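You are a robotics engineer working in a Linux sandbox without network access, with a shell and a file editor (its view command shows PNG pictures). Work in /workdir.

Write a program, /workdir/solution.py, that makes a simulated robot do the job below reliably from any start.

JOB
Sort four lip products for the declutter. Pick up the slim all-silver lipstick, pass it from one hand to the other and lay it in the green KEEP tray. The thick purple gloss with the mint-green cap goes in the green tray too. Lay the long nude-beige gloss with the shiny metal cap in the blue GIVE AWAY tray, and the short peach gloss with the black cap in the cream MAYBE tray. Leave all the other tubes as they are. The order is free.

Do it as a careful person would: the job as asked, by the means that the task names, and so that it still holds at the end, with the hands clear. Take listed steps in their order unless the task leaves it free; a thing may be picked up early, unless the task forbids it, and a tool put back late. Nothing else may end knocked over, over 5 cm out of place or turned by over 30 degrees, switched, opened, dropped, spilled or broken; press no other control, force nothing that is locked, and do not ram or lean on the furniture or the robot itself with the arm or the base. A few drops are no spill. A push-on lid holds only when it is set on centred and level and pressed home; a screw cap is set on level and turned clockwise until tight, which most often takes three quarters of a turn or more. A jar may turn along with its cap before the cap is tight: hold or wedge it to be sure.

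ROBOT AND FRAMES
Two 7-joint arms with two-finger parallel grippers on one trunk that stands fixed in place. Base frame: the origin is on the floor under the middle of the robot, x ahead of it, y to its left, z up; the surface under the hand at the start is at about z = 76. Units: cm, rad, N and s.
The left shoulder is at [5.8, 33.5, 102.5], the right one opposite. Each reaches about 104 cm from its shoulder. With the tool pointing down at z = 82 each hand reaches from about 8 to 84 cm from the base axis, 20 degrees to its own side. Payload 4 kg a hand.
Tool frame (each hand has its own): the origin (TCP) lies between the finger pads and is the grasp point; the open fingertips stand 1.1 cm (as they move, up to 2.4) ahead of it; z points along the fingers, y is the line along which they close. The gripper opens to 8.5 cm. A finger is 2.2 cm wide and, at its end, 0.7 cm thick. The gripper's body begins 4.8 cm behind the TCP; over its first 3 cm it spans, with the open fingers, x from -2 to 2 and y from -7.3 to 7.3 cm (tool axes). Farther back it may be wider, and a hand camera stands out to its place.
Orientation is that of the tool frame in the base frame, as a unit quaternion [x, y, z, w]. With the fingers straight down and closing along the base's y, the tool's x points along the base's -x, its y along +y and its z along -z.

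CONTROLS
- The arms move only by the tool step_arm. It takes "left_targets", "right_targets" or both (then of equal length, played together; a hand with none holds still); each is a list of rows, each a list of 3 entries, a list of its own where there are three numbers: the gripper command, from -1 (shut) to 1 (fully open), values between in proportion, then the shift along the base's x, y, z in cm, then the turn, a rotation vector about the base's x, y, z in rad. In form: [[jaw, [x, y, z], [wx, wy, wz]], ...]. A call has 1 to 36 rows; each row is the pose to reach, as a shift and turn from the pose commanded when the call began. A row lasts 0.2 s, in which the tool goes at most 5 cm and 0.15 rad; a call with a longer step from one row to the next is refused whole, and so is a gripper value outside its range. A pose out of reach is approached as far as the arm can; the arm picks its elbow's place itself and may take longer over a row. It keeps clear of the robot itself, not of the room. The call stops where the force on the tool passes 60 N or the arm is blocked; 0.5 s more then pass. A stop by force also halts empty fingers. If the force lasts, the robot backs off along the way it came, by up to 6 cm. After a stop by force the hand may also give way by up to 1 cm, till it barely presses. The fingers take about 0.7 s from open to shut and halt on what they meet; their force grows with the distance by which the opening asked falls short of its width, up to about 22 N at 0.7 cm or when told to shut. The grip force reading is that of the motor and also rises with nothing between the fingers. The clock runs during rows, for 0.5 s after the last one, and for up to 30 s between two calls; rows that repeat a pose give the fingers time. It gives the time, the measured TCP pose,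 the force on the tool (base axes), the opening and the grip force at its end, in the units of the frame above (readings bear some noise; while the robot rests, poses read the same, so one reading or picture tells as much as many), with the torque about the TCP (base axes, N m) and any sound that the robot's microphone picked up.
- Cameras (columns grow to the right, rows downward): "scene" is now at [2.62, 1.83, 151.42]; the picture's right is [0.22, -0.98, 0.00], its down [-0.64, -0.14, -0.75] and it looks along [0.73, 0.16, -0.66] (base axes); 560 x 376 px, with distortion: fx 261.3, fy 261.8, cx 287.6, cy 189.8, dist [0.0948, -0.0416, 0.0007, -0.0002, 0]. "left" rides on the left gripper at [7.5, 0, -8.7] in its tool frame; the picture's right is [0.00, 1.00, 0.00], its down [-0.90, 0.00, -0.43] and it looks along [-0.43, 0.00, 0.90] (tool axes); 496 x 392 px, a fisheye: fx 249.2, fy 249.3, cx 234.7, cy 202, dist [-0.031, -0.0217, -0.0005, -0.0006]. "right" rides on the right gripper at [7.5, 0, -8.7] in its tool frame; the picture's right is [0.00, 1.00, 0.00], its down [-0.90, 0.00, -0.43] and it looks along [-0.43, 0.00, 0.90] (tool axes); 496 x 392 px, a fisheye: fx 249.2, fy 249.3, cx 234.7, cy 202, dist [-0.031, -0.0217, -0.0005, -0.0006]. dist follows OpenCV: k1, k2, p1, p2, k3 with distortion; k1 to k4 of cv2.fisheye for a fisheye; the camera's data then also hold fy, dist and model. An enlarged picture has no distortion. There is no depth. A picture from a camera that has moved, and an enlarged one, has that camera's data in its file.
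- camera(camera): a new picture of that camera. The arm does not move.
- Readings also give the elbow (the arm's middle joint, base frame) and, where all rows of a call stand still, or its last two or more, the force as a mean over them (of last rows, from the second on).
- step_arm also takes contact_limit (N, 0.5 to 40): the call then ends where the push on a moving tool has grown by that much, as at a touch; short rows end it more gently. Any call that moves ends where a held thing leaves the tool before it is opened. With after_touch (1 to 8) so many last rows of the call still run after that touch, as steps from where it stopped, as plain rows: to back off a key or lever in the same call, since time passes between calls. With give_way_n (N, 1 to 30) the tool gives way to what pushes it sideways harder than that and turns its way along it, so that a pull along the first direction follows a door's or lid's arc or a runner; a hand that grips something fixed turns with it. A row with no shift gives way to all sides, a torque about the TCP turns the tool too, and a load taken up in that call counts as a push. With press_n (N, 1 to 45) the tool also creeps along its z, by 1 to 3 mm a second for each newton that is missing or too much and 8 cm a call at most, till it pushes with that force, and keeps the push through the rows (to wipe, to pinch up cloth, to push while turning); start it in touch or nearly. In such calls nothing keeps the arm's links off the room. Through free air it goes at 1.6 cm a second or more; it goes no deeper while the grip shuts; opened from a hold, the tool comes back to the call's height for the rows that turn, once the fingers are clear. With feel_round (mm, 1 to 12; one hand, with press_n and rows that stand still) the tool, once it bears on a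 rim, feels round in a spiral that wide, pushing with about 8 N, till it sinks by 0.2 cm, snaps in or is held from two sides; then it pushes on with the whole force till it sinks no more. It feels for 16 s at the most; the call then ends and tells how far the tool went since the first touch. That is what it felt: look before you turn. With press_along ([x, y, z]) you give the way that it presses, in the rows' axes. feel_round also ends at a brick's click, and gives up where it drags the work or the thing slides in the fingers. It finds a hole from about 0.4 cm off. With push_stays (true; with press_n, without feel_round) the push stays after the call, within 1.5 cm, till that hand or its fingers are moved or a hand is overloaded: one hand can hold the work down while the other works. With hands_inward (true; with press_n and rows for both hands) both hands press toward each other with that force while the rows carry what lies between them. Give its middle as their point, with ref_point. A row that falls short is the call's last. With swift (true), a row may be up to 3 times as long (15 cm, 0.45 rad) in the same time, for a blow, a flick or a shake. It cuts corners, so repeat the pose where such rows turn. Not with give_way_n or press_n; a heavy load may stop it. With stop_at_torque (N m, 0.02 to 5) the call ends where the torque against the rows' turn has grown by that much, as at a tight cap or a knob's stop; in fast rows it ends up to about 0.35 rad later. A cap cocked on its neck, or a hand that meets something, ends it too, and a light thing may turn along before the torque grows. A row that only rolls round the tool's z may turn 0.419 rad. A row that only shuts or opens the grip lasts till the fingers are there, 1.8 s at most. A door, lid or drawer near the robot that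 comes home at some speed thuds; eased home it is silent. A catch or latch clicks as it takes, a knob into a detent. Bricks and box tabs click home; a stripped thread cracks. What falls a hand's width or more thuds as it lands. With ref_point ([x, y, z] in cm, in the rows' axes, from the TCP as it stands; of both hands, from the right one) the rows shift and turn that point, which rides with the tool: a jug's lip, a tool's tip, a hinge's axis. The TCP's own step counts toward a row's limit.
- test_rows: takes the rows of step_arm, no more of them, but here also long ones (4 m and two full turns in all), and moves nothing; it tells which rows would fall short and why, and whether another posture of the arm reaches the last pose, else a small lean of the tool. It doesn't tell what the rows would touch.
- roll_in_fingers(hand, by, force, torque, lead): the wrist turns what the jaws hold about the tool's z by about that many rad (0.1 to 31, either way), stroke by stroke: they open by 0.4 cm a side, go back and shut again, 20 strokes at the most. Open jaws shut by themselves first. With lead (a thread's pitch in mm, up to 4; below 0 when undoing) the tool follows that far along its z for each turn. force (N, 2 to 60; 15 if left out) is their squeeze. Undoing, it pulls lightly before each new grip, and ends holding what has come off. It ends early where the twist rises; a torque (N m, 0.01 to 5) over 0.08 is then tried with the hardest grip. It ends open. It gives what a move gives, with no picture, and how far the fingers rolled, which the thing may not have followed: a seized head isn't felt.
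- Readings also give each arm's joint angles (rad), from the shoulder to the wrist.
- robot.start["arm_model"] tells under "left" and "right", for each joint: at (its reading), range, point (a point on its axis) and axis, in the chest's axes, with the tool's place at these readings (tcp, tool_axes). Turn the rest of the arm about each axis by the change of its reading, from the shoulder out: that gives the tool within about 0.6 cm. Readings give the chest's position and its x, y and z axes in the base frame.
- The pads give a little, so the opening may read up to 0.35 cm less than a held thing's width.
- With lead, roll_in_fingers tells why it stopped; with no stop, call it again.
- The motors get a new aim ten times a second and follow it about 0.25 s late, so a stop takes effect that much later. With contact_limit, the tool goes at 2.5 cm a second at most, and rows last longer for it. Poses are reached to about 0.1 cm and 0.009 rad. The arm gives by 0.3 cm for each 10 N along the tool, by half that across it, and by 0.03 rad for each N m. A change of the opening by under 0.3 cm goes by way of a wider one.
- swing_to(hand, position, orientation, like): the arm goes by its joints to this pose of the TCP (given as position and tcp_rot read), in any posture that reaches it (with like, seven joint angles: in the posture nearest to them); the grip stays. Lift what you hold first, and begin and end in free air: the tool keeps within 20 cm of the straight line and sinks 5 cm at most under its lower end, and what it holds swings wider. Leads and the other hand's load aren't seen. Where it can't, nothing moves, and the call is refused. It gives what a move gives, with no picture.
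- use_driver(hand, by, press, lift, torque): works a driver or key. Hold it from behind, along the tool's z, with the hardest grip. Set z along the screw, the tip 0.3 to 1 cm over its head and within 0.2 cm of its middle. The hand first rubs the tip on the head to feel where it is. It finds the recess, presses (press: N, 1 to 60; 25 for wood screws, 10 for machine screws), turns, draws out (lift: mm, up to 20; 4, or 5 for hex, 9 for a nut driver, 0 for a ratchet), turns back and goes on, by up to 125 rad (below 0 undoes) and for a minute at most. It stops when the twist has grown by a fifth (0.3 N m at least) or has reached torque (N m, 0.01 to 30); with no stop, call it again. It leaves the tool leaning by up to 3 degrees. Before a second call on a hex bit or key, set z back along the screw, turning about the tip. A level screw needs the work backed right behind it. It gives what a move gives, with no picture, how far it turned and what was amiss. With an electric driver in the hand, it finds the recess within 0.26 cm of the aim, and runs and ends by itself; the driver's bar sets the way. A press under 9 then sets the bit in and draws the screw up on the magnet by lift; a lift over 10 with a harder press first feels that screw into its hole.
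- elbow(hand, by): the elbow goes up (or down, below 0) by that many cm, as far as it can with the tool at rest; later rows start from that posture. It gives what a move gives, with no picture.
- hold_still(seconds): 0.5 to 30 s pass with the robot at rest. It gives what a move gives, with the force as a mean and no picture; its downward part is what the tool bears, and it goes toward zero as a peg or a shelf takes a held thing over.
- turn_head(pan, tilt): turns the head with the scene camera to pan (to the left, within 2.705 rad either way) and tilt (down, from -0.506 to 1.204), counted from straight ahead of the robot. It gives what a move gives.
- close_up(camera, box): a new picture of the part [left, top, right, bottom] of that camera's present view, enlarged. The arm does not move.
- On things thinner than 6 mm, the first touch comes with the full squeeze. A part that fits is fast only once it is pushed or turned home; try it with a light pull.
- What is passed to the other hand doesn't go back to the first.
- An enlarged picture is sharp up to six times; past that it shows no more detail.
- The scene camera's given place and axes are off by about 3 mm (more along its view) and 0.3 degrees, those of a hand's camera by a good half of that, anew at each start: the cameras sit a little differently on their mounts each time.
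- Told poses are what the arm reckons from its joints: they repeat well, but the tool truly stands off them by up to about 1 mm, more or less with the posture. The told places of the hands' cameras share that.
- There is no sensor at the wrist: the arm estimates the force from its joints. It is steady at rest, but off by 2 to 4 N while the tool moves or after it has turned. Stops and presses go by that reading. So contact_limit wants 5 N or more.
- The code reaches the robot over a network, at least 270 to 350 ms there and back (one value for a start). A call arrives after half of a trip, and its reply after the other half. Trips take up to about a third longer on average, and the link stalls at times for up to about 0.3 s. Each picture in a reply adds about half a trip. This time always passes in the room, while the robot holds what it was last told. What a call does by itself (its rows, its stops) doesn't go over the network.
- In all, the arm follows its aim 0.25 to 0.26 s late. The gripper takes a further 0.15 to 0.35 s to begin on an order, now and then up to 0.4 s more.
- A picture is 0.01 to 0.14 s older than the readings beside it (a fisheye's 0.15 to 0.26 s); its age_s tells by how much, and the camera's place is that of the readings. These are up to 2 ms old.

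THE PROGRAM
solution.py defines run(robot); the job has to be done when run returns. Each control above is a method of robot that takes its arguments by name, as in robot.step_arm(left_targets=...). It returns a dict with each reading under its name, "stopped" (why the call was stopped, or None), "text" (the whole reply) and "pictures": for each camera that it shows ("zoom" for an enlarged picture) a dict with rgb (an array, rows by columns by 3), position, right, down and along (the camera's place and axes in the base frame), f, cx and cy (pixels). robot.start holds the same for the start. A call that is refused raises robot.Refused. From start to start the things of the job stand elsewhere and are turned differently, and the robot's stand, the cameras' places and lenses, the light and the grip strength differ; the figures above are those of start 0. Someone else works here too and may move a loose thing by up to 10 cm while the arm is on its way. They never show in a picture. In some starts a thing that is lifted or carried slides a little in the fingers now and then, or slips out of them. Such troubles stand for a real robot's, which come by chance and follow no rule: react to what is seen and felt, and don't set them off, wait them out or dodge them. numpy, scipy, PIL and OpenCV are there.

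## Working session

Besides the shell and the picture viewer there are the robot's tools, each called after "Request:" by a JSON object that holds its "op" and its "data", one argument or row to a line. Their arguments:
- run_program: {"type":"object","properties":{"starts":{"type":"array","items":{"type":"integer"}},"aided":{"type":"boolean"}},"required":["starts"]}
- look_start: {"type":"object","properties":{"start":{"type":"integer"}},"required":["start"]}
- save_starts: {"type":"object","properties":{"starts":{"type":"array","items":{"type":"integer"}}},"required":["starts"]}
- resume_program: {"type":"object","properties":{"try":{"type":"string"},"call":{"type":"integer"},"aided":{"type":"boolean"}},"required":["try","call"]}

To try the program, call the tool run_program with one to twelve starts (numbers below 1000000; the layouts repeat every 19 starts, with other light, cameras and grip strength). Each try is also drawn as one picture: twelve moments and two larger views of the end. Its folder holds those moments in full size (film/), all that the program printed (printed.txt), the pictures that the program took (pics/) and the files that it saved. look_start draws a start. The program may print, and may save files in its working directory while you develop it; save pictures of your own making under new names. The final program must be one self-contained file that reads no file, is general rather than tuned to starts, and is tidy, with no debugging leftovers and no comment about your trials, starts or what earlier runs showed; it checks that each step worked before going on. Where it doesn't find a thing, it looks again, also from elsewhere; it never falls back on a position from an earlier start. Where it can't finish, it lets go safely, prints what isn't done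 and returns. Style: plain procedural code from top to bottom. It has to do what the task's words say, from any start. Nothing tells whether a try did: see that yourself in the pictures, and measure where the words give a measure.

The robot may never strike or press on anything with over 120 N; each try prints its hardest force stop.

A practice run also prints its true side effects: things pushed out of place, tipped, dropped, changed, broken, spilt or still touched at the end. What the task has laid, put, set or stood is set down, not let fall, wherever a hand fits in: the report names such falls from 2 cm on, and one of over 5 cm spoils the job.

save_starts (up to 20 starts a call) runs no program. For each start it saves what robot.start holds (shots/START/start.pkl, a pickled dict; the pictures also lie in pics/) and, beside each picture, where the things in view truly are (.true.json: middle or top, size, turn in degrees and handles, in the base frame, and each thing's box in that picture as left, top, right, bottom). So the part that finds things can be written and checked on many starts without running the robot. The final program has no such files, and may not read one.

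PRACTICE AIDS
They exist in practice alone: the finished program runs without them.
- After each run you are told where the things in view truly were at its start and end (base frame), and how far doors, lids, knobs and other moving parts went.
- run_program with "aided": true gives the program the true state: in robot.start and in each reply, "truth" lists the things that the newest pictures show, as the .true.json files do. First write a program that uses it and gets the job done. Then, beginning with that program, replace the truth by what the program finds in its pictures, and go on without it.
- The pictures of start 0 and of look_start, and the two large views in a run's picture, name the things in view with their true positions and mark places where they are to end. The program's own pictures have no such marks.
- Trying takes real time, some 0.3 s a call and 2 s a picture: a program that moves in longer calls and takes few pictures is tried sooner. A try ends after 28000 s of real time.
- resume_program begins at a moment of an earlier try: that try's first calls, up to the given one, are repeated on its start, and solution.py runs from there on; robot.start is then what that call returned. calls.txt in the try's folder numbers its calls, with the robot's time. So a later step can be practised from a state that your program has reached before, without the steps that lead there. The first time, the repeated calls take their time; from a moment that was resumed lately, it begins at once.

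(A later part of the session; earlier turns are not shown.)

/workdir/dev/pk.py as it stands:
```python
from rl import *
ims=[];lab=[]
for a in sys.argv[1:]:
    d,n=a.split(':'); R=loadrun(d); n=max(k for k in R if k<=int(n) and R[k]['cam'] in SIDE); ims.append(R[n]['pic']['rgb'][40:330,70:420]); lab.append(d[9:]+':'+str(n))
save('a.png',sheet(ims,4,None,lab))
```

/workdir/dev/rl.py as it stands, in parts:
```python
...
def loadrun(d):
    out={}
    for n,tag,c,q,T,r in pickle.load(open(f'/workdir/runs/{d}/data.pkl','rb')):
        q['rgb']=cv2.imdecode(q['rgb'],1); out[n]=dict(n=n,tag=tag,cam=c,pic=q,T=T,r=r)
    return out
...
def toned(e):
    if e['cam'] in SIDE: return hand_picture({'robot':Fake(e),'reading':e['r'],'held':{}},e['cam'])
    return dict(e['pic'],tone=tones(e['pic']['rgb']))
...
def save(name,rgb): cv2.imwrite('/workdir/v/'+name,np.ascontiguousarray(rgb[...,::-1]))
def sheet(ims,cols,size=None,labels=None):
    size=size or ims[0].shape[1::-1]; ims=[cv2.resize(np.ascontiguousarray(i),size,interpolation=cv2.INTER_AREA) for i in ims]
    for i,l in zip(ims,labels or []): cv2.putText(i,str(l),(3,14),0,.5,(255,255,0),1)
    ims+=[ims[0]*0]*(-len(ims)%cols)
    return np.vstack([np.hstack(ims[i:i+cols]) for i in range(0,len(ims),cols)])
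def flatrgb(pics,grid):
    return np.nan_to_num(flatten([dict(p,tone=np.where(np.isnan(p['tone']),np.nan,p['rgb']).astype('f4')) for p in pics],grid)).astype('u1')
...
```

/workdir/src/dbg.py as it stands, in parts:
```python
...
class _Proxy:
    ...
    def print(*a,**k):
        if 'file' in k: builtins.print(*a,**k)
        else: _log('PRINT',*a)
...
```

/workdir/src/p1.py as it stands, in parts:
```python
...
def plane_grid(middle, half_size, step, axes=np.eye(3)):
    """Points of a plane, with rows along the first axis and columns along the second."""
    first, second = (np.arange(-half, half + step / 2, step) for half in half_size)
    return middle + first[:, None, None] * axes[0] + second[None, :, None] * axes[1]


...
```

Request:
{"op": "run_program", "data": {
  "starts": [3801,3802,3805,3813],
  "aided": true
}}

```text
start 3801: the program ran to its end; ended at 2113 s after 792 calls; force stops 0; side effects: mister tipped; mister was pushed out of place; picture: runs/017_start3801/film.png
truly, at the start (base frame, cm): slim cherry lipstick middle [62.0, 0.4, 76.6], turned -22.0 degrees; keep tray top [84.7, 28.7, 76.4], turned 19.0 degrees; orchid shimmer lip gloss middle [67.5, -12.1, 77.1], turned -14.0 degrees; nude lip gloss middle [52.9, -11.5, 76.7], turned -174.0 degrees; give away tray top [83.9, -18.3, 76.4], turned 8.0 degrees; peach mini lip gloss middle [59.0, 21.3, 76.7], turned -39.0 degrees; maybe tray top [83.5, 7.9, 76.4], turned -16.0 degrees; nude lip gloss wand middle [53.1, -13.4, 76.7], turned -174.0 degrees; clear lip gloss wand middle [60.3, -12.1, 76.7], turned 176.0 degrees; pink mini lip gloss middle [60.1, 20.3, 76.6], turned -39.0 degrees; peach mini lip gloss wand middle [60.0, 22.5, 76.7], turned -39.0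 degrees; coral lip gloss middle [61.7, -13.2, 76.7], turned -4.0 degrees; clear lip gloss middle [60.4, -10.2, 76.7], turned 176.0 degrees; pink mini lip gloss wand middle [60.9, 21.3, 76.6], turned -39.0 degrees; dusty rose lip gloss middle [61.9, 20.3, 76.7], turned -40.0 degrees; plum lip gloss middle [62.7, 18.9, 76.7], turned -40.0 degrees
truly, at the end (base frame, cm): slim cherry lipstick middle [80.4, 27.9, 77.0], turned -107.0 degrees; keep tray top [84.7, 28.7, 76.4], turned 19.0 degrees; orchid shimmer lip gloss middle [81.9, 4.1, 77.5], turned 76.0 degrees; nude lip gloss middle [89.4, -32.4, 76.7], turned 96.0 degrees; give away tray top [83.9, -18.3, 76.4], turned 8.0 degrees; peach mini lip gloss middle [83.4, 7.7, 77.1], turned -106.0 degrees; maybe tray top [83.8, 7.8, 76.4], turned -15.0 degrees; glass of water middle [50.0, -50.0, 80.6], turned -90.0 degrees; makeup brush middle [56.0, -39.0, 77.6], turned -10.0 degrees; swatch tile middle [58.0, 50.5, 76.3], turned -87.0 degrees; spray button middle [67.5, -32.7, 78.0], slid to -0.0 (shut 0.0, open 0.6); digital scale tare button middle [57.0, -66.4, 77.9], slid to -0.0 (shut 0.0, open 0.2); pink mini lip gloss wand middle [60.9, 21.3, 76.6], turned -39.0 degrees; pink mini lip gloss middle [60.1, 20.3, 76.6], turned -39.0 degrees; dusty rose lip gloss wand middle [63.0, 21.6, 76.7], turned -40.0 degrees; dusty rose lip gloss middle [61.9, 20.3, 76.7], turned -40.0 degrees
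truly, parts that move: digital scale tare button slides from 0 (shut) to 2 (open) mm: -0 at the start, -0 to -0 on the way, -0 at the end; spray button slides from 0 (shut) to 6 (open) mm: -0 at the start, -0 to -0 on the way, -0 at the end; pocket mirror lid turns from 0 (shut) to 125 (open) degrees: -0 at the start, -0 to -0 on the way, -0 at the end; mirror light button slides from 0 (shut) to 2 (open) mm: -0 at the start, -0 to -0 on the way, -0 at the end; lip palette lid turns from 0 (shut) to 125 (open) degrees: -0 at the start, -0 to -0 on the way, -0 at the end

start 3802: the program ran to its end; ended at 735 s after 285 calls; force stops 0; side effects: none; picture: runs/017_start3802/film.png
truly, at the start (base frame, cm): slim cherry lipstick middle [62.0, -9.6, 76.6], turned -22.0 degrees; keep tray top [76.9, 22.4, 76.4], turned 176.0 degrees; orchid shimmer lip gloss middle [67.5, -22.1, 77.1], turned -14.0 degrees; nude lip gloss middle [52.9, -21.5, 76.7], turned -174.0 degrees; give away tray top [84.0, -31.0, 76.4], turned 20.0 degrees; peach mini lip gloss middle [59.0, 11.3, 76.7], turned -39.0 degrees; maybe tray top [77.0, -4.8, 76.4], turned 83.0 degrees; nude lip gloss wand middle [53.1, -23.4, 76.7], turned -174.0 degrees; peach mini lip gloss wand middle [60.0, 12.5, 76.7], turned -39.0 degrees; pink mini lip gloss middle [60.1, 10.3, 76.6], turned -39.0 degrees; pink mini lip gloss wand middle [60.9, 11.3, 76.6], turned -39.0 degrees; dusty rose lip gloss middle [61.9, 10.3, 76.7], turned -40.0 degrees; clear lip gloss wand middle [60.3, -22.1, 76.7], turned 176.0 degrees; plum lip gloss middle [62.7, 8.9, 76.7], turned -40.0 degrees; dusty rose lip gloss wand middle [63.0, 11.6, 76.7], turned -40.0 degrees; coral lip gloss middle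 [61.7, -23.2, 76.7], turned -4.0 degrees
truly, at the end (base frame, cm): slim cherry lipstick middle [78.5, 23.9, 77.0], turned -144.0 degrees; keep tray top [76.9, 22.4, 76.4], turned 176.0 degrees; orchid shimmer lip gloss middle [74.6, 23.5, 77.4], turned -180.0 degrees; nude lip gloss middle [85.7, -30.4, 77.1], turned -84.0 degrees; give away tray top [84.0, -31.0, 76.4], turned 20.0 degrees; peach mini lip gloss middle [69.9, 21.3, 77.1], turned -5.0 degrees; maybe tray top [77.0, -4.8, 76.4], turned 83.0 degrees; swatch tile middle [58.0, 40.5, 76.3], turned -87.0 degrees; glass of water middle [50.0, -60.0, 80.6], turned -90.0 degrees; makeup brush middle [56.0, -49.0, 77.6], turned -10.0 degrees; clear lip gloss wand middle [60.3, -22.1, 76.7], turned 176.0 degrees; coral lip gloss middle [61.7, -23.2, 76.7], turned -4.0 degrees; cotton pad middle [60.3, 63.6, 76.3], its own corners [[57.1, 69.0, 76.3], [55.4, 60.8, 76.3], [63.5, 58.2, 76.3], [65.2, 66.6, 76.3]], 100% lying open; clear lip gloss middle [60.4, -20.2, 76.7], turned 176.0 degrees; dispenser dish middle [71.5, 61.5, 85.1], slid to -0.0 (shut 0.0, open 0.8); coral lip gloss wand middle [61.9, -21.4, 76.7], turned -4.0 degrees
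truly, parts that move: dispenser dish slides from 0 (shut) to 8 (open) mm: -0 at the start, -0 to -0 on the way, -0 at the end; pocket mirror lid turns from 0 (shut) to 125 (open) degrees: -0 at the start, -0 to -0 on the way, -0 at the end; spray button slides from 0 (shut) to 6 (open) mm: -0 at the start, -0 to -0 on the way, -0 at the end; lip palette lid turns from 0 (shut) to 125 (open) degrees: -0 at the start, -0 to -0 on the way, -0 at the end

start 3805: the program ran to its end; ended at 2748 s after 1032 calls; force stops 0; side effects: none; picture: runs/017_start3805/film.png
truly, at the start (base frame, cm): slim cherry lipstick middle [62.0, -4.6, 76.6], turned -22.0 degrees; keep tray top [76.1, 20.7, 76.4], turned -92.0 degrees; orchid shimmer lip gloss middle [67.5, -17.1, 77.1], turned -14.0 degrees; nude lip gloss middle [52.9, -16.5, 76.7], turned -174.0 degrees; give away tray top [85.2, -19.5, 76.4], turned 92.0 degrees; peach mini lip gloss middle [59.0, 16.3, 76.7], turned -39.0 degrees; maybe tray top [86.2, 0.0, 76.4], turned -91.0 degrees; nude lip gloss wand middle [53.1, -18.4, 76.7], turned -174.0 degrees; clear lip gloss wand middle [60.3, -17.1, 76.7], turned 176.0 degrees; coral lip gloss middle [61.7, -18.2, 76.7], turned -4.0 degrees; clear lip gloss middle [60.4, -15.2, 76.7], turned 176.0 degrees; coral lip gloss wand middle [61.9, -16.4, 76.7], turned -4.0 degrees; pink mini lip gloss middle [60.1, 15.3, 76.6], turned -39.0 degrees; peach mini lip gloss wand middle [60.0, 17.5, 76.7], turned -39.0 degrees; dusty rose lip gloss middle [61.9, 15.3, 76.7], turned -40.0 degrees; pink mini lip gloss wand middle [60.9, 16.3, 76.6], turned -39.0 degrees
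truly, at the end (base frame, cm): slim cherry lipstick middle [74.5, 23.1, 77.0], turned -54.0 degrees; keep tray top [76.1, 20.7, 76.4], turned -92.0 degrees; orchid shimmer lip gloss middle [75.0, 17.6, 77.3], turned 120.0 degrees; nude lip gloss middle [84.9, -10.2, 76.7], turned 90.0 degrees; give away tray top [85.2, -19.5, 76.4], turned 92.0 degrees; peach mini lip gloss middle [84.9, 0.3, 77.1], turned -89.0 degrees; maybe tray top [86.2, 0.0, 76.4], turned -91.0 degrees; glass of water middle [50.0, -55.0, 80.6], turned -90.0 degrees; makeup brush middle [56.0, -44.0, 77.6], turned -10.0 degrees; swatch tile middle [58.0, 45.5, 76.3], turned -87.0 degrees; clear lip gloss wand middle [60.3, -17.1, 76.7], turned 176.0 degrees; coral lip gloss middle [61.7, -18.2, 76.7], turned -4.0 degrees; pink mini lip gloss wand middle [60.9, 16.3, 76.6], turned -39.0 degrees; spray button middle [80.0, -44.0, 89.2], slid to -0.0 (shut 0.0, open 0.6); digital scale tare button middle [57.0, -71.4, 77.9], slid to -0.0 (shut 0.0, open 0.2); pink mini lip gloss middle [60.1, 15.3, 76.6], turned -39.0 degrees
truly, parts that move: spray button slides from 0 (shut) to 6 (open) mm: -0 at the start, -0 to -0 on the way, -0 at the end; digital scale tare button slides from 0 (shut) to 2 (open) mm: -0 at the start, -0 to -0 on the way, -0 at the end; pocket mirror lid turns from 0 (shut) to 125 (open) degrees: -0 at the start, -0 to -0 on the way, -0 at the end; lip palette lid turns from 0 (shut) to 125 (open) degrees: -0 at the start, -0 to -0 on the way, -0 at the end

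start 3813: the program ran to its end; ended at 2647 s after 976 calls; force stops 0; side effects: tray give was pushed out of place; picture: runs/017_start3813/film.png
truly, at the start (base frame, cm): slim cherry lipstick middle [67.0, -9.6, 76.6], turned -22.0 degrees; keep tray top [92.4, 19.5, 76.4], turned 73.0 degrees; orchid shimmer lip gloss middle [72.5, -22.1, 77.1], turned -14.0 degrees; nude lip gloss middle [57.9, -21.5, 76.7], turned -174.0 degrees; give away tray top [83.0, -24.7, 76.4], turned 87.0 degrees; peach mini lip gloss middle [64.0, 11.3, 76.7], turned -39.0 degrees; maybe tray top [92.7, -3.5, 76.4], turned -159.0 degrees; peach mini lip gloss wand middle [65.0, 12.5, 76.7], turned -39.0 degrees; nude lip gloss wand middle [58.1, -23.4, 76.7], turned -174.0 degrees; pink mini lip gloss middle [65.1, 10.3, 76.6], turned -39.0 degrees; pink mini lip gloss wand middle [65.9, 11.3, 76.6], turned -39.0 degrees; dusty rose lip gloss middle [66.9, 10.3, 76.7], turned -40.0 degrees; dusty rose lip gloss wand middle [68.0, 11.6, 76.7], turned -40.0 degrees; plum lip gloss middle [67.7, 8.8, 76.7], turned -40.0 degrees; clear lip gloss middle [65.4, -20.2, 76.7], turned 176.0 degrees; clear lip gloss wand middle [65.3, -22.1, 76.7], turned 176.0 degrees
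truly, at the end (base frame, cm): slim cherry lipstick middle [95.3, 35.4, 76.6], turned 75.0 degrees; keep tray top [92.4, 19.5, 76.4], turned 73.0 degrees; orchid shimmer lip gloss middle [92.9, 16.7, 77.3], turned -108.0 degrees; nude lip gloss middle [82.2, -16.9, 77.1], turned 141.0 degrees; give away tray top [77.1, -18.1, 76.4], turned 51.0 degrees; peach mini lip gloss middle [73.2, -24.3, 77.1], turned -125.0 degrees; maybe tray top [92.7, -3.5, 76.4], turned -159.0 degrees; glass of water middle [55.0, -60.0, 80.6], turned -90.0 degrees; swatch tile middle [63.0, 40.5, 76.3], turned -87.0 degrees; makeup brush middle [61.0, -49.0, 77.6], turned -10.0 degrees; clear lip gloss wand middle [64.9, -22.1, 76.7], turned 176.0 degrees; coral lip gloss middle [66.4, -23.2, 76.7], turned -4.0 degrees; cotton pad middle [65.3, 63.6, 76.3], its own corners [[62.1, 69.0, 76.3], [60.4, 60.8, 76.3], [68.5, 58.2, 76.3], [70.2, 66.6, 76.3]], 100% lying open; clear lip gloss middle [65.1, -20.2, 76.7], turned 176.0 degrees; coral lip gloss wand middle [66.5, -21.3, 76.7], turned -4.0 degrees; dispenser dish middle [76.5, 61.5, 85.1], slid to -0.0 (shut 0.0, open 0.8)
truly, parts that move: dispenser dish slides from 0 (shut) to 8 (open) mm: -0 at the start, -0 to -0 on the way, -0 at the end; spray button slides from 0 (shut) to 6 (open) mm: -0 at the start, -0 to -0 on the way, -0 at the end; lip palette lid turns from 0 (shut) to 125 (open) degrees: -0 at the start, -0 to -0 on the way, -0 at the end; top clear drawer slides from 0 (shut) to 105 (open) mm: 0 at the start, 0 to 0 on the way, 0 at the end; pocket mirror lid turns from 0 (shut) to 125 (open) degrees: -0 at the start, -0 to -0 on the way, -0 at the end
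```

```bash
cd /workdir/runs && for d in 017_*; do echo "== $d"; grep -E "INJECT|PUSH|PRINT|STOP|MOVED (mister|give|keep|maybe|spray)" $d/log.txt | sed -E 's/ t[0-9]+\]//; s/PRINT A step failed: //; s/  +/ /g' | cut -c1-100 | uniq -f1 | head -24; done
```

```text
== 017_start3801
[17 the right hand has not got the nude gloss.
[37 INJECT wall nude gloss blue outer [ 85.26 -24.57 80.1 ]
[39 injected.
[48 PUSH [ 78.77 -32.93 78.9 ] [ 82.69 -28.26 78.9 ] [-30. 25. 0.]
[49 MOVED spray button [80.0, -39.0, 89.2] [67.5, -32.7, 78.0] None None
[51 the nude gloss had to be pushed clear first.
[122 the nude gloss is not to be seen.
[212 INJECT wall purple gloss cream inner [81.09 4.3 80.52]
[214 injected.
[223 PUSH [87.03 3.66 79.25] [83.71 8.78 79.25] [-12. 35. 0.]
[226 the purple gloss had to be pushed clear first.
[237 PUSH [86.79 3.61 79.25] [83.56 8.78 79.25] [-12. 35. 0.]
[240 the purple gloss had to be pushed clear first.
[251 PUSH [86.59 3.73 79.25] [83.27 8.84 79.25] [-12. 35. 0.]
[254 the purple gloss had to be pushed clear first.
[265 PUSH [86.42 3.91 79.25] [83.01 8.96 79.25] [-12. 35. 0.]
[268 the purple gloss had to be pushed clear first.
[297 INJECT wall silver lipstick green outer [76.27 25.31 80.02]
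[299 injected.
[340 INJECT wall peach gloss green outer [75.41 27.57 80.1 ]
[342 injected.
[436 the nude gloss is not to be seen.
[731 PUSH [73.15 5.2 79.25] [76.55 0.14 79.25] [-12. 35. 0.]
[733 STOPPED step_arm stopped in row 3 (left hand): the force on the tool changed by as much as was 
== 017_start3802
[19 INJECT wall nude gloss blue outer [ 82.26 -24.82 80.1 ]
[21 injected.
[62 INJECT wall purple gloss cream outer [78.09 4.71 80.52]
[64 injected.
[115 INJECT wall silver lipstick green outer [77.16 16.05 80.02]
[117 injected.
[158 INJECT wall peach gloss green inner [69.61 22.73 80.1 ]
[160 injected.
[173 PUSH [68.14 17.49 79.06] [64.55 22.42 79.06] [-12. 0. 0.]
[175 STOPPED step_arm stopped in row 3 (left hand): the force on the tool changed by as much as was 
[175 the left hand stopped short.
[188 PUSH [68.27 17.46 79.06] [64.6 22.33 79.06] [-12. 0. 0.]
[190 STOPPED step_arm stopped in row 2 (left hand): the force on the tool changed by as much as was 
[190 the left hand stopped short.
[201 PUSH [69.45 28.06 79.06] [65.37 23.53 79.06] [-12. 0. 0.]
[203 STOPPED step_arm stopped in row 3 (left hand): the force on the tool changed by as much as was 
[203 the left hand stopped short.
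[214 PUSH [69.6 28.08 79.06] [65.37 23.69 79.06] [-12. 0. 0.]
[216 STOPPED step_arm stopped in row 2 (left hand): the force on the tool changed by as much as was 
[216 the left hand stopped short.
[229 PUSH [68.99 27.86 79.06] [64.61 23.63 79.06] [60. 0. 0.]
[231 STOPPED step_arm stopped in row 3 (left hand): the force on the tool changed by as much as was 
[231 the left hand stopped short.
[242 PUSH [69.47 28.08 79.06] [65.31 23.62 79.06] [-12. 0. 0.]
== 017_start3805
[19 INJECT wall nude gloss blue outer [ 83.64 -10.4 80.1 ]
[21 injected.
[96 the nude gloss is not to be seen.
[361 INJECT wall purple gloss blue outer [ 87.52 -28.99 80.52]
[363 injected.
[413 INJECT wall silver lipstick green outer [76.64 11.61 80.02]
[415 injected.
[456 INJECT wall peach gloss green outer [69.76 22.62 80.1 ]
[458 injected.
[475 the cream tray is not where it was seen.
[625 the nude gloss is not to be seen.
[958 the cream tray is not where it was seen.
[1032 PRINT Not done: the nude gloss is not in the blue tray.
== 017_start3813
[19 INJECT wall nude gloss blue outer [ 82.32 -15.5 80.1 ]
[21 injected.
[30 PUSH [ 74.68 -14.35 78.86] [ 79.07 -10.12 78.86] [18. 15. 0.]
[33 the nude gloss had to be pushed clear first.
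[44 PUSH [ 75.4 -12.67 78.89] [80.33 -9.09 78.89] [ 0. 20. 0.]
[47 the nude gloss had to be pushed clear first.
[110 INJECT wall purple gloss green outer [95.99 28.41 80.52]
[112 injected.
[164 INJECT wall silver lipstick green outer [96.71 27.67 80.02]
[166 injected.
[177 the silver lipstick is not where it was seen.
[259 the silver lipstick is not to be seen.
[461 INJECT wall peach gloss blue inner [ 84.23 -32.07 80.1 ]
[463 injected.
[472 PUSH [ 79.72 -30.19 79.2 ] [ 84.59 -26.52 79.2 ] [ 0. 40. 0.]
[474 MOVED give away tray [83.0, -24.7, 76.4] [83.4, -23.0, 76.4] 87.0 88.0
[475 the peach gloss had to be pushed clear first.
[486 PUSH [ 89.25 -32.08 79.28] [ 84.32 -35.67 79.28] [30. 30. 0.]
[488 MOVED give away tray [83.4, -23.0, 76.4] [81.8, -22.6, 76.4] 88.0 80.0
[489 the peach gloss had to be pushed clear first.
[500 PUSH [ 77.93 -27.85 79.13] [ 83.21 -24.8 79.13] [-18. 45. 0.]
[502 MOVED give away tray [81.8, -22.6, 76.4] [82.4, -20.8, 76.4] 80.0 83.0
[503 the peach gloss had to be pushed clear first.
[585 the silver lipstick is not to be seen.
```

```bash
cd /workdir/dev && sed -n '/^\[1[0-9] /p;/^\[2[0-6] /p' ../runs/017_start3801/log.txt | cut -c1-150 | grep -v grasp; python pk.py 017_start3801:48 017_start3801:223 017_start3801:237 017_start3802:173 017_start3805:34 017_start3813:30 017_start3813:44 017_start3813:177 017_start3813:472 017_start3813:486 017_start3801:61 017_start3805:475; python - <<'EOF'
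from rl import *
a=cv2.imread('/workdir/v/a.png')[...,::-1]; ims=[]
for d,n,at in (('017_start3801',58,(87,-32)),('017_start3805',28,(84,-11)),('017_start3813',184,(95,33)),('017_start3801',46,(82,-34))):
    R=loadrun(d); n=max(k for k in R if k<=n and R[k]['cam']=='scene')
    ims.append(flatrgb([toned(R[n+i]) for i in range(5)],plane_grid(np.r_[at,76.7],(14.5,17.5),.1))[::-1,::-1])
save('a.png',np.vstack([a,sheet(ims,4,(350,290))]))
EOF
```

```text
[10 t32] find1 nude gloss [ 52.86 -12.85  76.7 ] -83 s0.77 err [-0.24 -0.18] 1 z76.7 tilt90
[15 t41] jaw right 0.30 w 1.36 F 43.3 [-0.9, 0.8, -0.2] [ 52.99 -13.47  78.82]
[16 t43] INHAND right nude gloss [-1.29  0.06  3.58] dtilt -0 w 0.24
[17 t45] jaw right 3.40 w 3.44 F 0.1 [-0.3, -0.8, 0.2] [ 52.95 -13.29  82.59]
[17 t45] PRINT A step failed: the right hand has not got the nude gloss.
[24 t52] find5 nude gloss [ 53.01 -13.63  76.7 ] -81 s0.95 err [ 0.87 -0.03] 1 z76.7 tilt90
[26 t63] find1 nude gloss [ 52.97 -12.63  76.7 ] -81 s0.86 err [-0.12  0.07] 1 z76.7 tilt90
```

View /workdir/v/a.png

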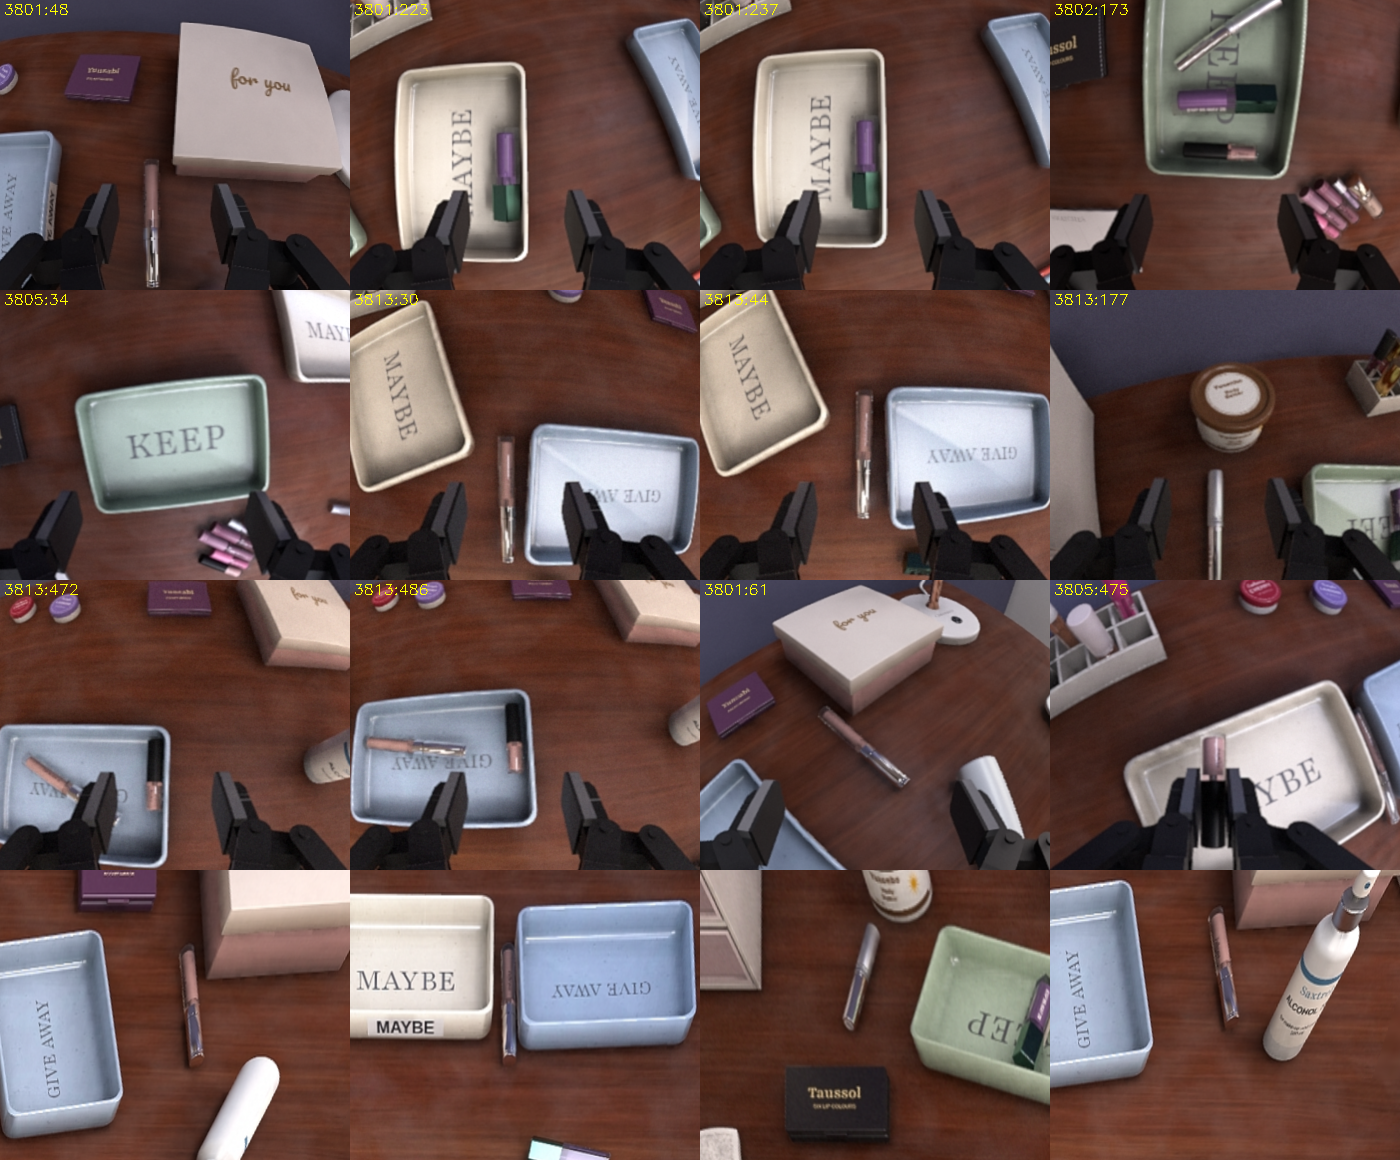

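```bash
cd /workdir/dev && grep -E "^\[(4[6-8]|58|6[0-4]) " ../runs/017_start3801/log.txt | cut -c1-130; grep -E "^\[(17[3-7]|18[4-9]) " ../runs/017_start3813/log.txt | cut -c1-130; python why.py 017_start3801:58:nude 017_start3801:60:nude 017_start3813:177:silver 017_start3813:184:silver 017_start3805:28:nude 2>&1 | tail -5; for d in ../runs/01[0-2]_*; do grep -B4 -h "has not got" $d/log.txt | grep -vE "place|grasp" | cut -c1-110; done
```

```text
[46 t102] find5 nude gloss [ 87.2  -33.94  76.7 ] -172 s0.91 err [-0.39  1.17] -1 z76.7 tilt90
[46 t102] grasp right c40.0 p45 ends0 mid[-2.81  0.   -0.09] ax[-0.71 -0.   -0.71] tray 3.8 WALLED
[48 t116] find1 nude gloss [ 87.24 -32.63  76.7 ] -171 s0.73 err [-0.62 -0.12] 0 z76.7 tilt90
[48 t116] grasp right c28.4 p40 ends0 mid[-2.18  0.    0.78] ax[-0.77 -0.   -0.64] tray 3.8 WALLED
[48 t116] PUSH [ 78.77 -32.93  78.9 ] [ 82.69 -28.26  78.9 ] [-30.  25.   0.]
[58 t134] find5 nude gloss [ 88.38 -33.78  76.7 ] -176 s0.92 err [-0.42  1.27] -2 z76.7 tilt90
[61 t149] find1 nude gloss None true (array([ 87.83, -32.57,  76.7 ]), np.float64(3.246312408709453), 90)
[63 t158] find1 nude gloss None true (array([ 87.83, -32.57,  76.7 ]), np.float64(3.246312408709453), 90)
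[173 t398] find5 silver lipstick [99.1  34.41 76.62] -15 s0.91 err [1.47 0.02] 0 z76.6 tilt90
[173 t398] grasp left c33.9 p40 ends0 mid[0.82 0.   3.4 ] ax[0.77 0.   0.64] tray 2.6 WALLED
[175 t411] find1 silver lipstick [97.64 34.67 76.62] -14 s0.98 err [-0.  -0.1] 1 z76.6 tilt90
[175 t411] grasp left c44.8 p50 ends0 mid[-3.34  0.   -1.01] ax[0.64 0.   0.77] tray 3.6 WALLED
[177 t414] find1 silver lipstick None true (array([92.93, 36.03, 76.6 ]), np.float64(2.8797932657906435), 90)
[177 t414] PRINT A step failed: the silver lipstick is not where it was seen.
[184 t420] find5 silver lipstick [99.1  34.41 76.62] -15 s0.91 err [1.47 0.02] 0 z76.6 tilt90
[186 t432] find1 silver lipstick None true (array([92.93, 36.03, 76.6 ]), np.float64(2.8797932657906435), 90)
Traceback (most recent call last):
  File "/workdir/dev/why.py", line 19, in <module>
    es=[R[n]] if R[n]['cam'] in SIDE else [R[n-4+i] for i in range(5)]
                 ~^^^
KeyError: 60
[93 t231] move off left [-0.01 -0.16 -0.22 -0.   -0.   -0.  ] goal [48.09  1.92 82.92  0.    0.   -0.78] [-0.2
[93 t231] jaw left 0.14 w 0.0 F 33.2 [-0.8, 1.2, -2.7] [48.08  1.76 82.7 ]
[94 t233] INHAND right silver lipstick [ 0.72 -0.81  2.8 ] dtilt -25 w 1.25
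[94 t233] jaw left 3.24 w 3.29 F 0.1 [-0.7, -0.9, -1.0] [48.09  1.77 82.74]
[94 t233] PRINT Trying again: the left hand has not got the silver lipstick.
[81 t196] jaw left 1.14 w 2.31 F 30.7 [1.3, 0.1, -0.8] [52.5  -0.66 78.73]
[82 t197] INHAND left purple gloss [-0.86 -0.27  3.69] dtilt 0 w 1.12
[83 t199] jaw left 4.24 w 4.25 F 0.1 [0.4, 0.8, -2.3] [52.45 -0.69 82.04]
[83 t199] PRINT Trying again: the left hand has not got the purple gloss.
[17 t48] INHAND right nude gloss [ -1.14 -14.91   4.54] dtilt 0 w 0.24
[17 t48] move off right [-8.96  4.07  0.1   0.27 -0.    0.01] goal [ 79.66 -26.08  83.26   0.94   0.26   0.  ]
[18 t50] move off right [-0.1   0.18 -0.07  0.    0.    0.  ] goal [ 70.7  -22.01  83.36   1.21   0.26   0.01]
[18 t50] jaw right 3.40 w 3.43 F 0.0 [1.1, 1.1, -0.3] [ 70.6  -21.83  83.29]
[18 t50] PRINT Trying again: the right hand has not got the nude gloss.
[85 t195] jaw right 0.14 w 1.25 F 40.6 [1.9, -0.6, 1.4] [63.47  5.02 78.71]
[86 t197] INHAND right silver lipstick [0.02 0.12 3.82] dtilt 0 w 0.0
[87 t199] jaw right 3.24 w 3.29 F 0.2 [1.2, -2.6, -1.1] [63.45  4.94 82.44]
[87 t199] PRINT A step failed: the right hand has not got the silver lipstick.
[68 t166] STOPPED step_arm stopped in row 13 (right hand): the held thing left the tool; the commanded pose is
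[68 t166] INHAND right purple gloss [-3.19  7.38  4.76] dtilt 0 w 1.12
[69 t168] jaw right 4.24 w 4.24 F 0.1 [0.8, -0.1, -0.7] [52.37 -1.78 83.04]
[69 t168] PRINT A step failed: the right hand has not got the purple gloss.
```

```bash
cd /workdir/dev && python why.py 017_start3801:61:nude 017_start3801:63:nude 017_start3813:177:silver 017_start3813:186:silver 017_start3805:28:nude 017_start3805:30:nude 2>&1 | tail -6; python - <<'EOF'
from rl import *
for d,n in (('017_start3801',61),('017_start3801',48),('017_start3801',26),('017_start3813',177),('017_start3813',175),('017_start3813',30)):
    rgb=loadrun(d)[n]['pic']['rgb']; r,g,b=np.moveaxis(np.log(rgb.astype('f4')+8),2,0); t=np.dstack([(r+g+b)/3,r-g,b-g]); w=t[(t[...,1]>.27)&(t[...,2]<.05)]; print(d,n,len(w),np.median(w,0))
EOF
```

```text
017_start3801:61:nude False False [ 0.83  0.59  0.3  -0.06  0.55  0.11 -0.03  0.53  0.71  0.92  0.92] False
017_start3801:63:nude False False [ 0. nan nan nan nan nan nan  0.  0.  0.  0.] False
017_start3813:177:silver False False [0.77 1.04 0.04 0.01 0.93 0.03 0.03 0.49 1.   1.   0.6 ] False
017_start3813:186:silver True False [ 0.98  1.14  0.04 -0.01  1.15  0.02  0.03  1.    1.    1.    1.  ] True
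017_start3805:28:nude True False [ 0.57  0.34  0.2   0.02  0.38 -0.    0.2   0.49  0.4   0.77  0.65] False
017_start3805:30:nude False False [ 0. nan nan nan nan nan nan  0.  0.  0.  0.] False
017_start3801 61 72175 [ 4.13  0.44 -0.14]
017_start3801 48 63290 [ 4.    0.48 -0.16]
017_start3801 26 133514 [ 4.19  0.49 -0.19]
017_start3813 177 53125 [ 3.82  0.5  -0.21]
017_start3813 175 64379 [ 3.94  0.5  -0.22]
017_start3813 30 91616 [ 4.11  0.51 -0.22]
```

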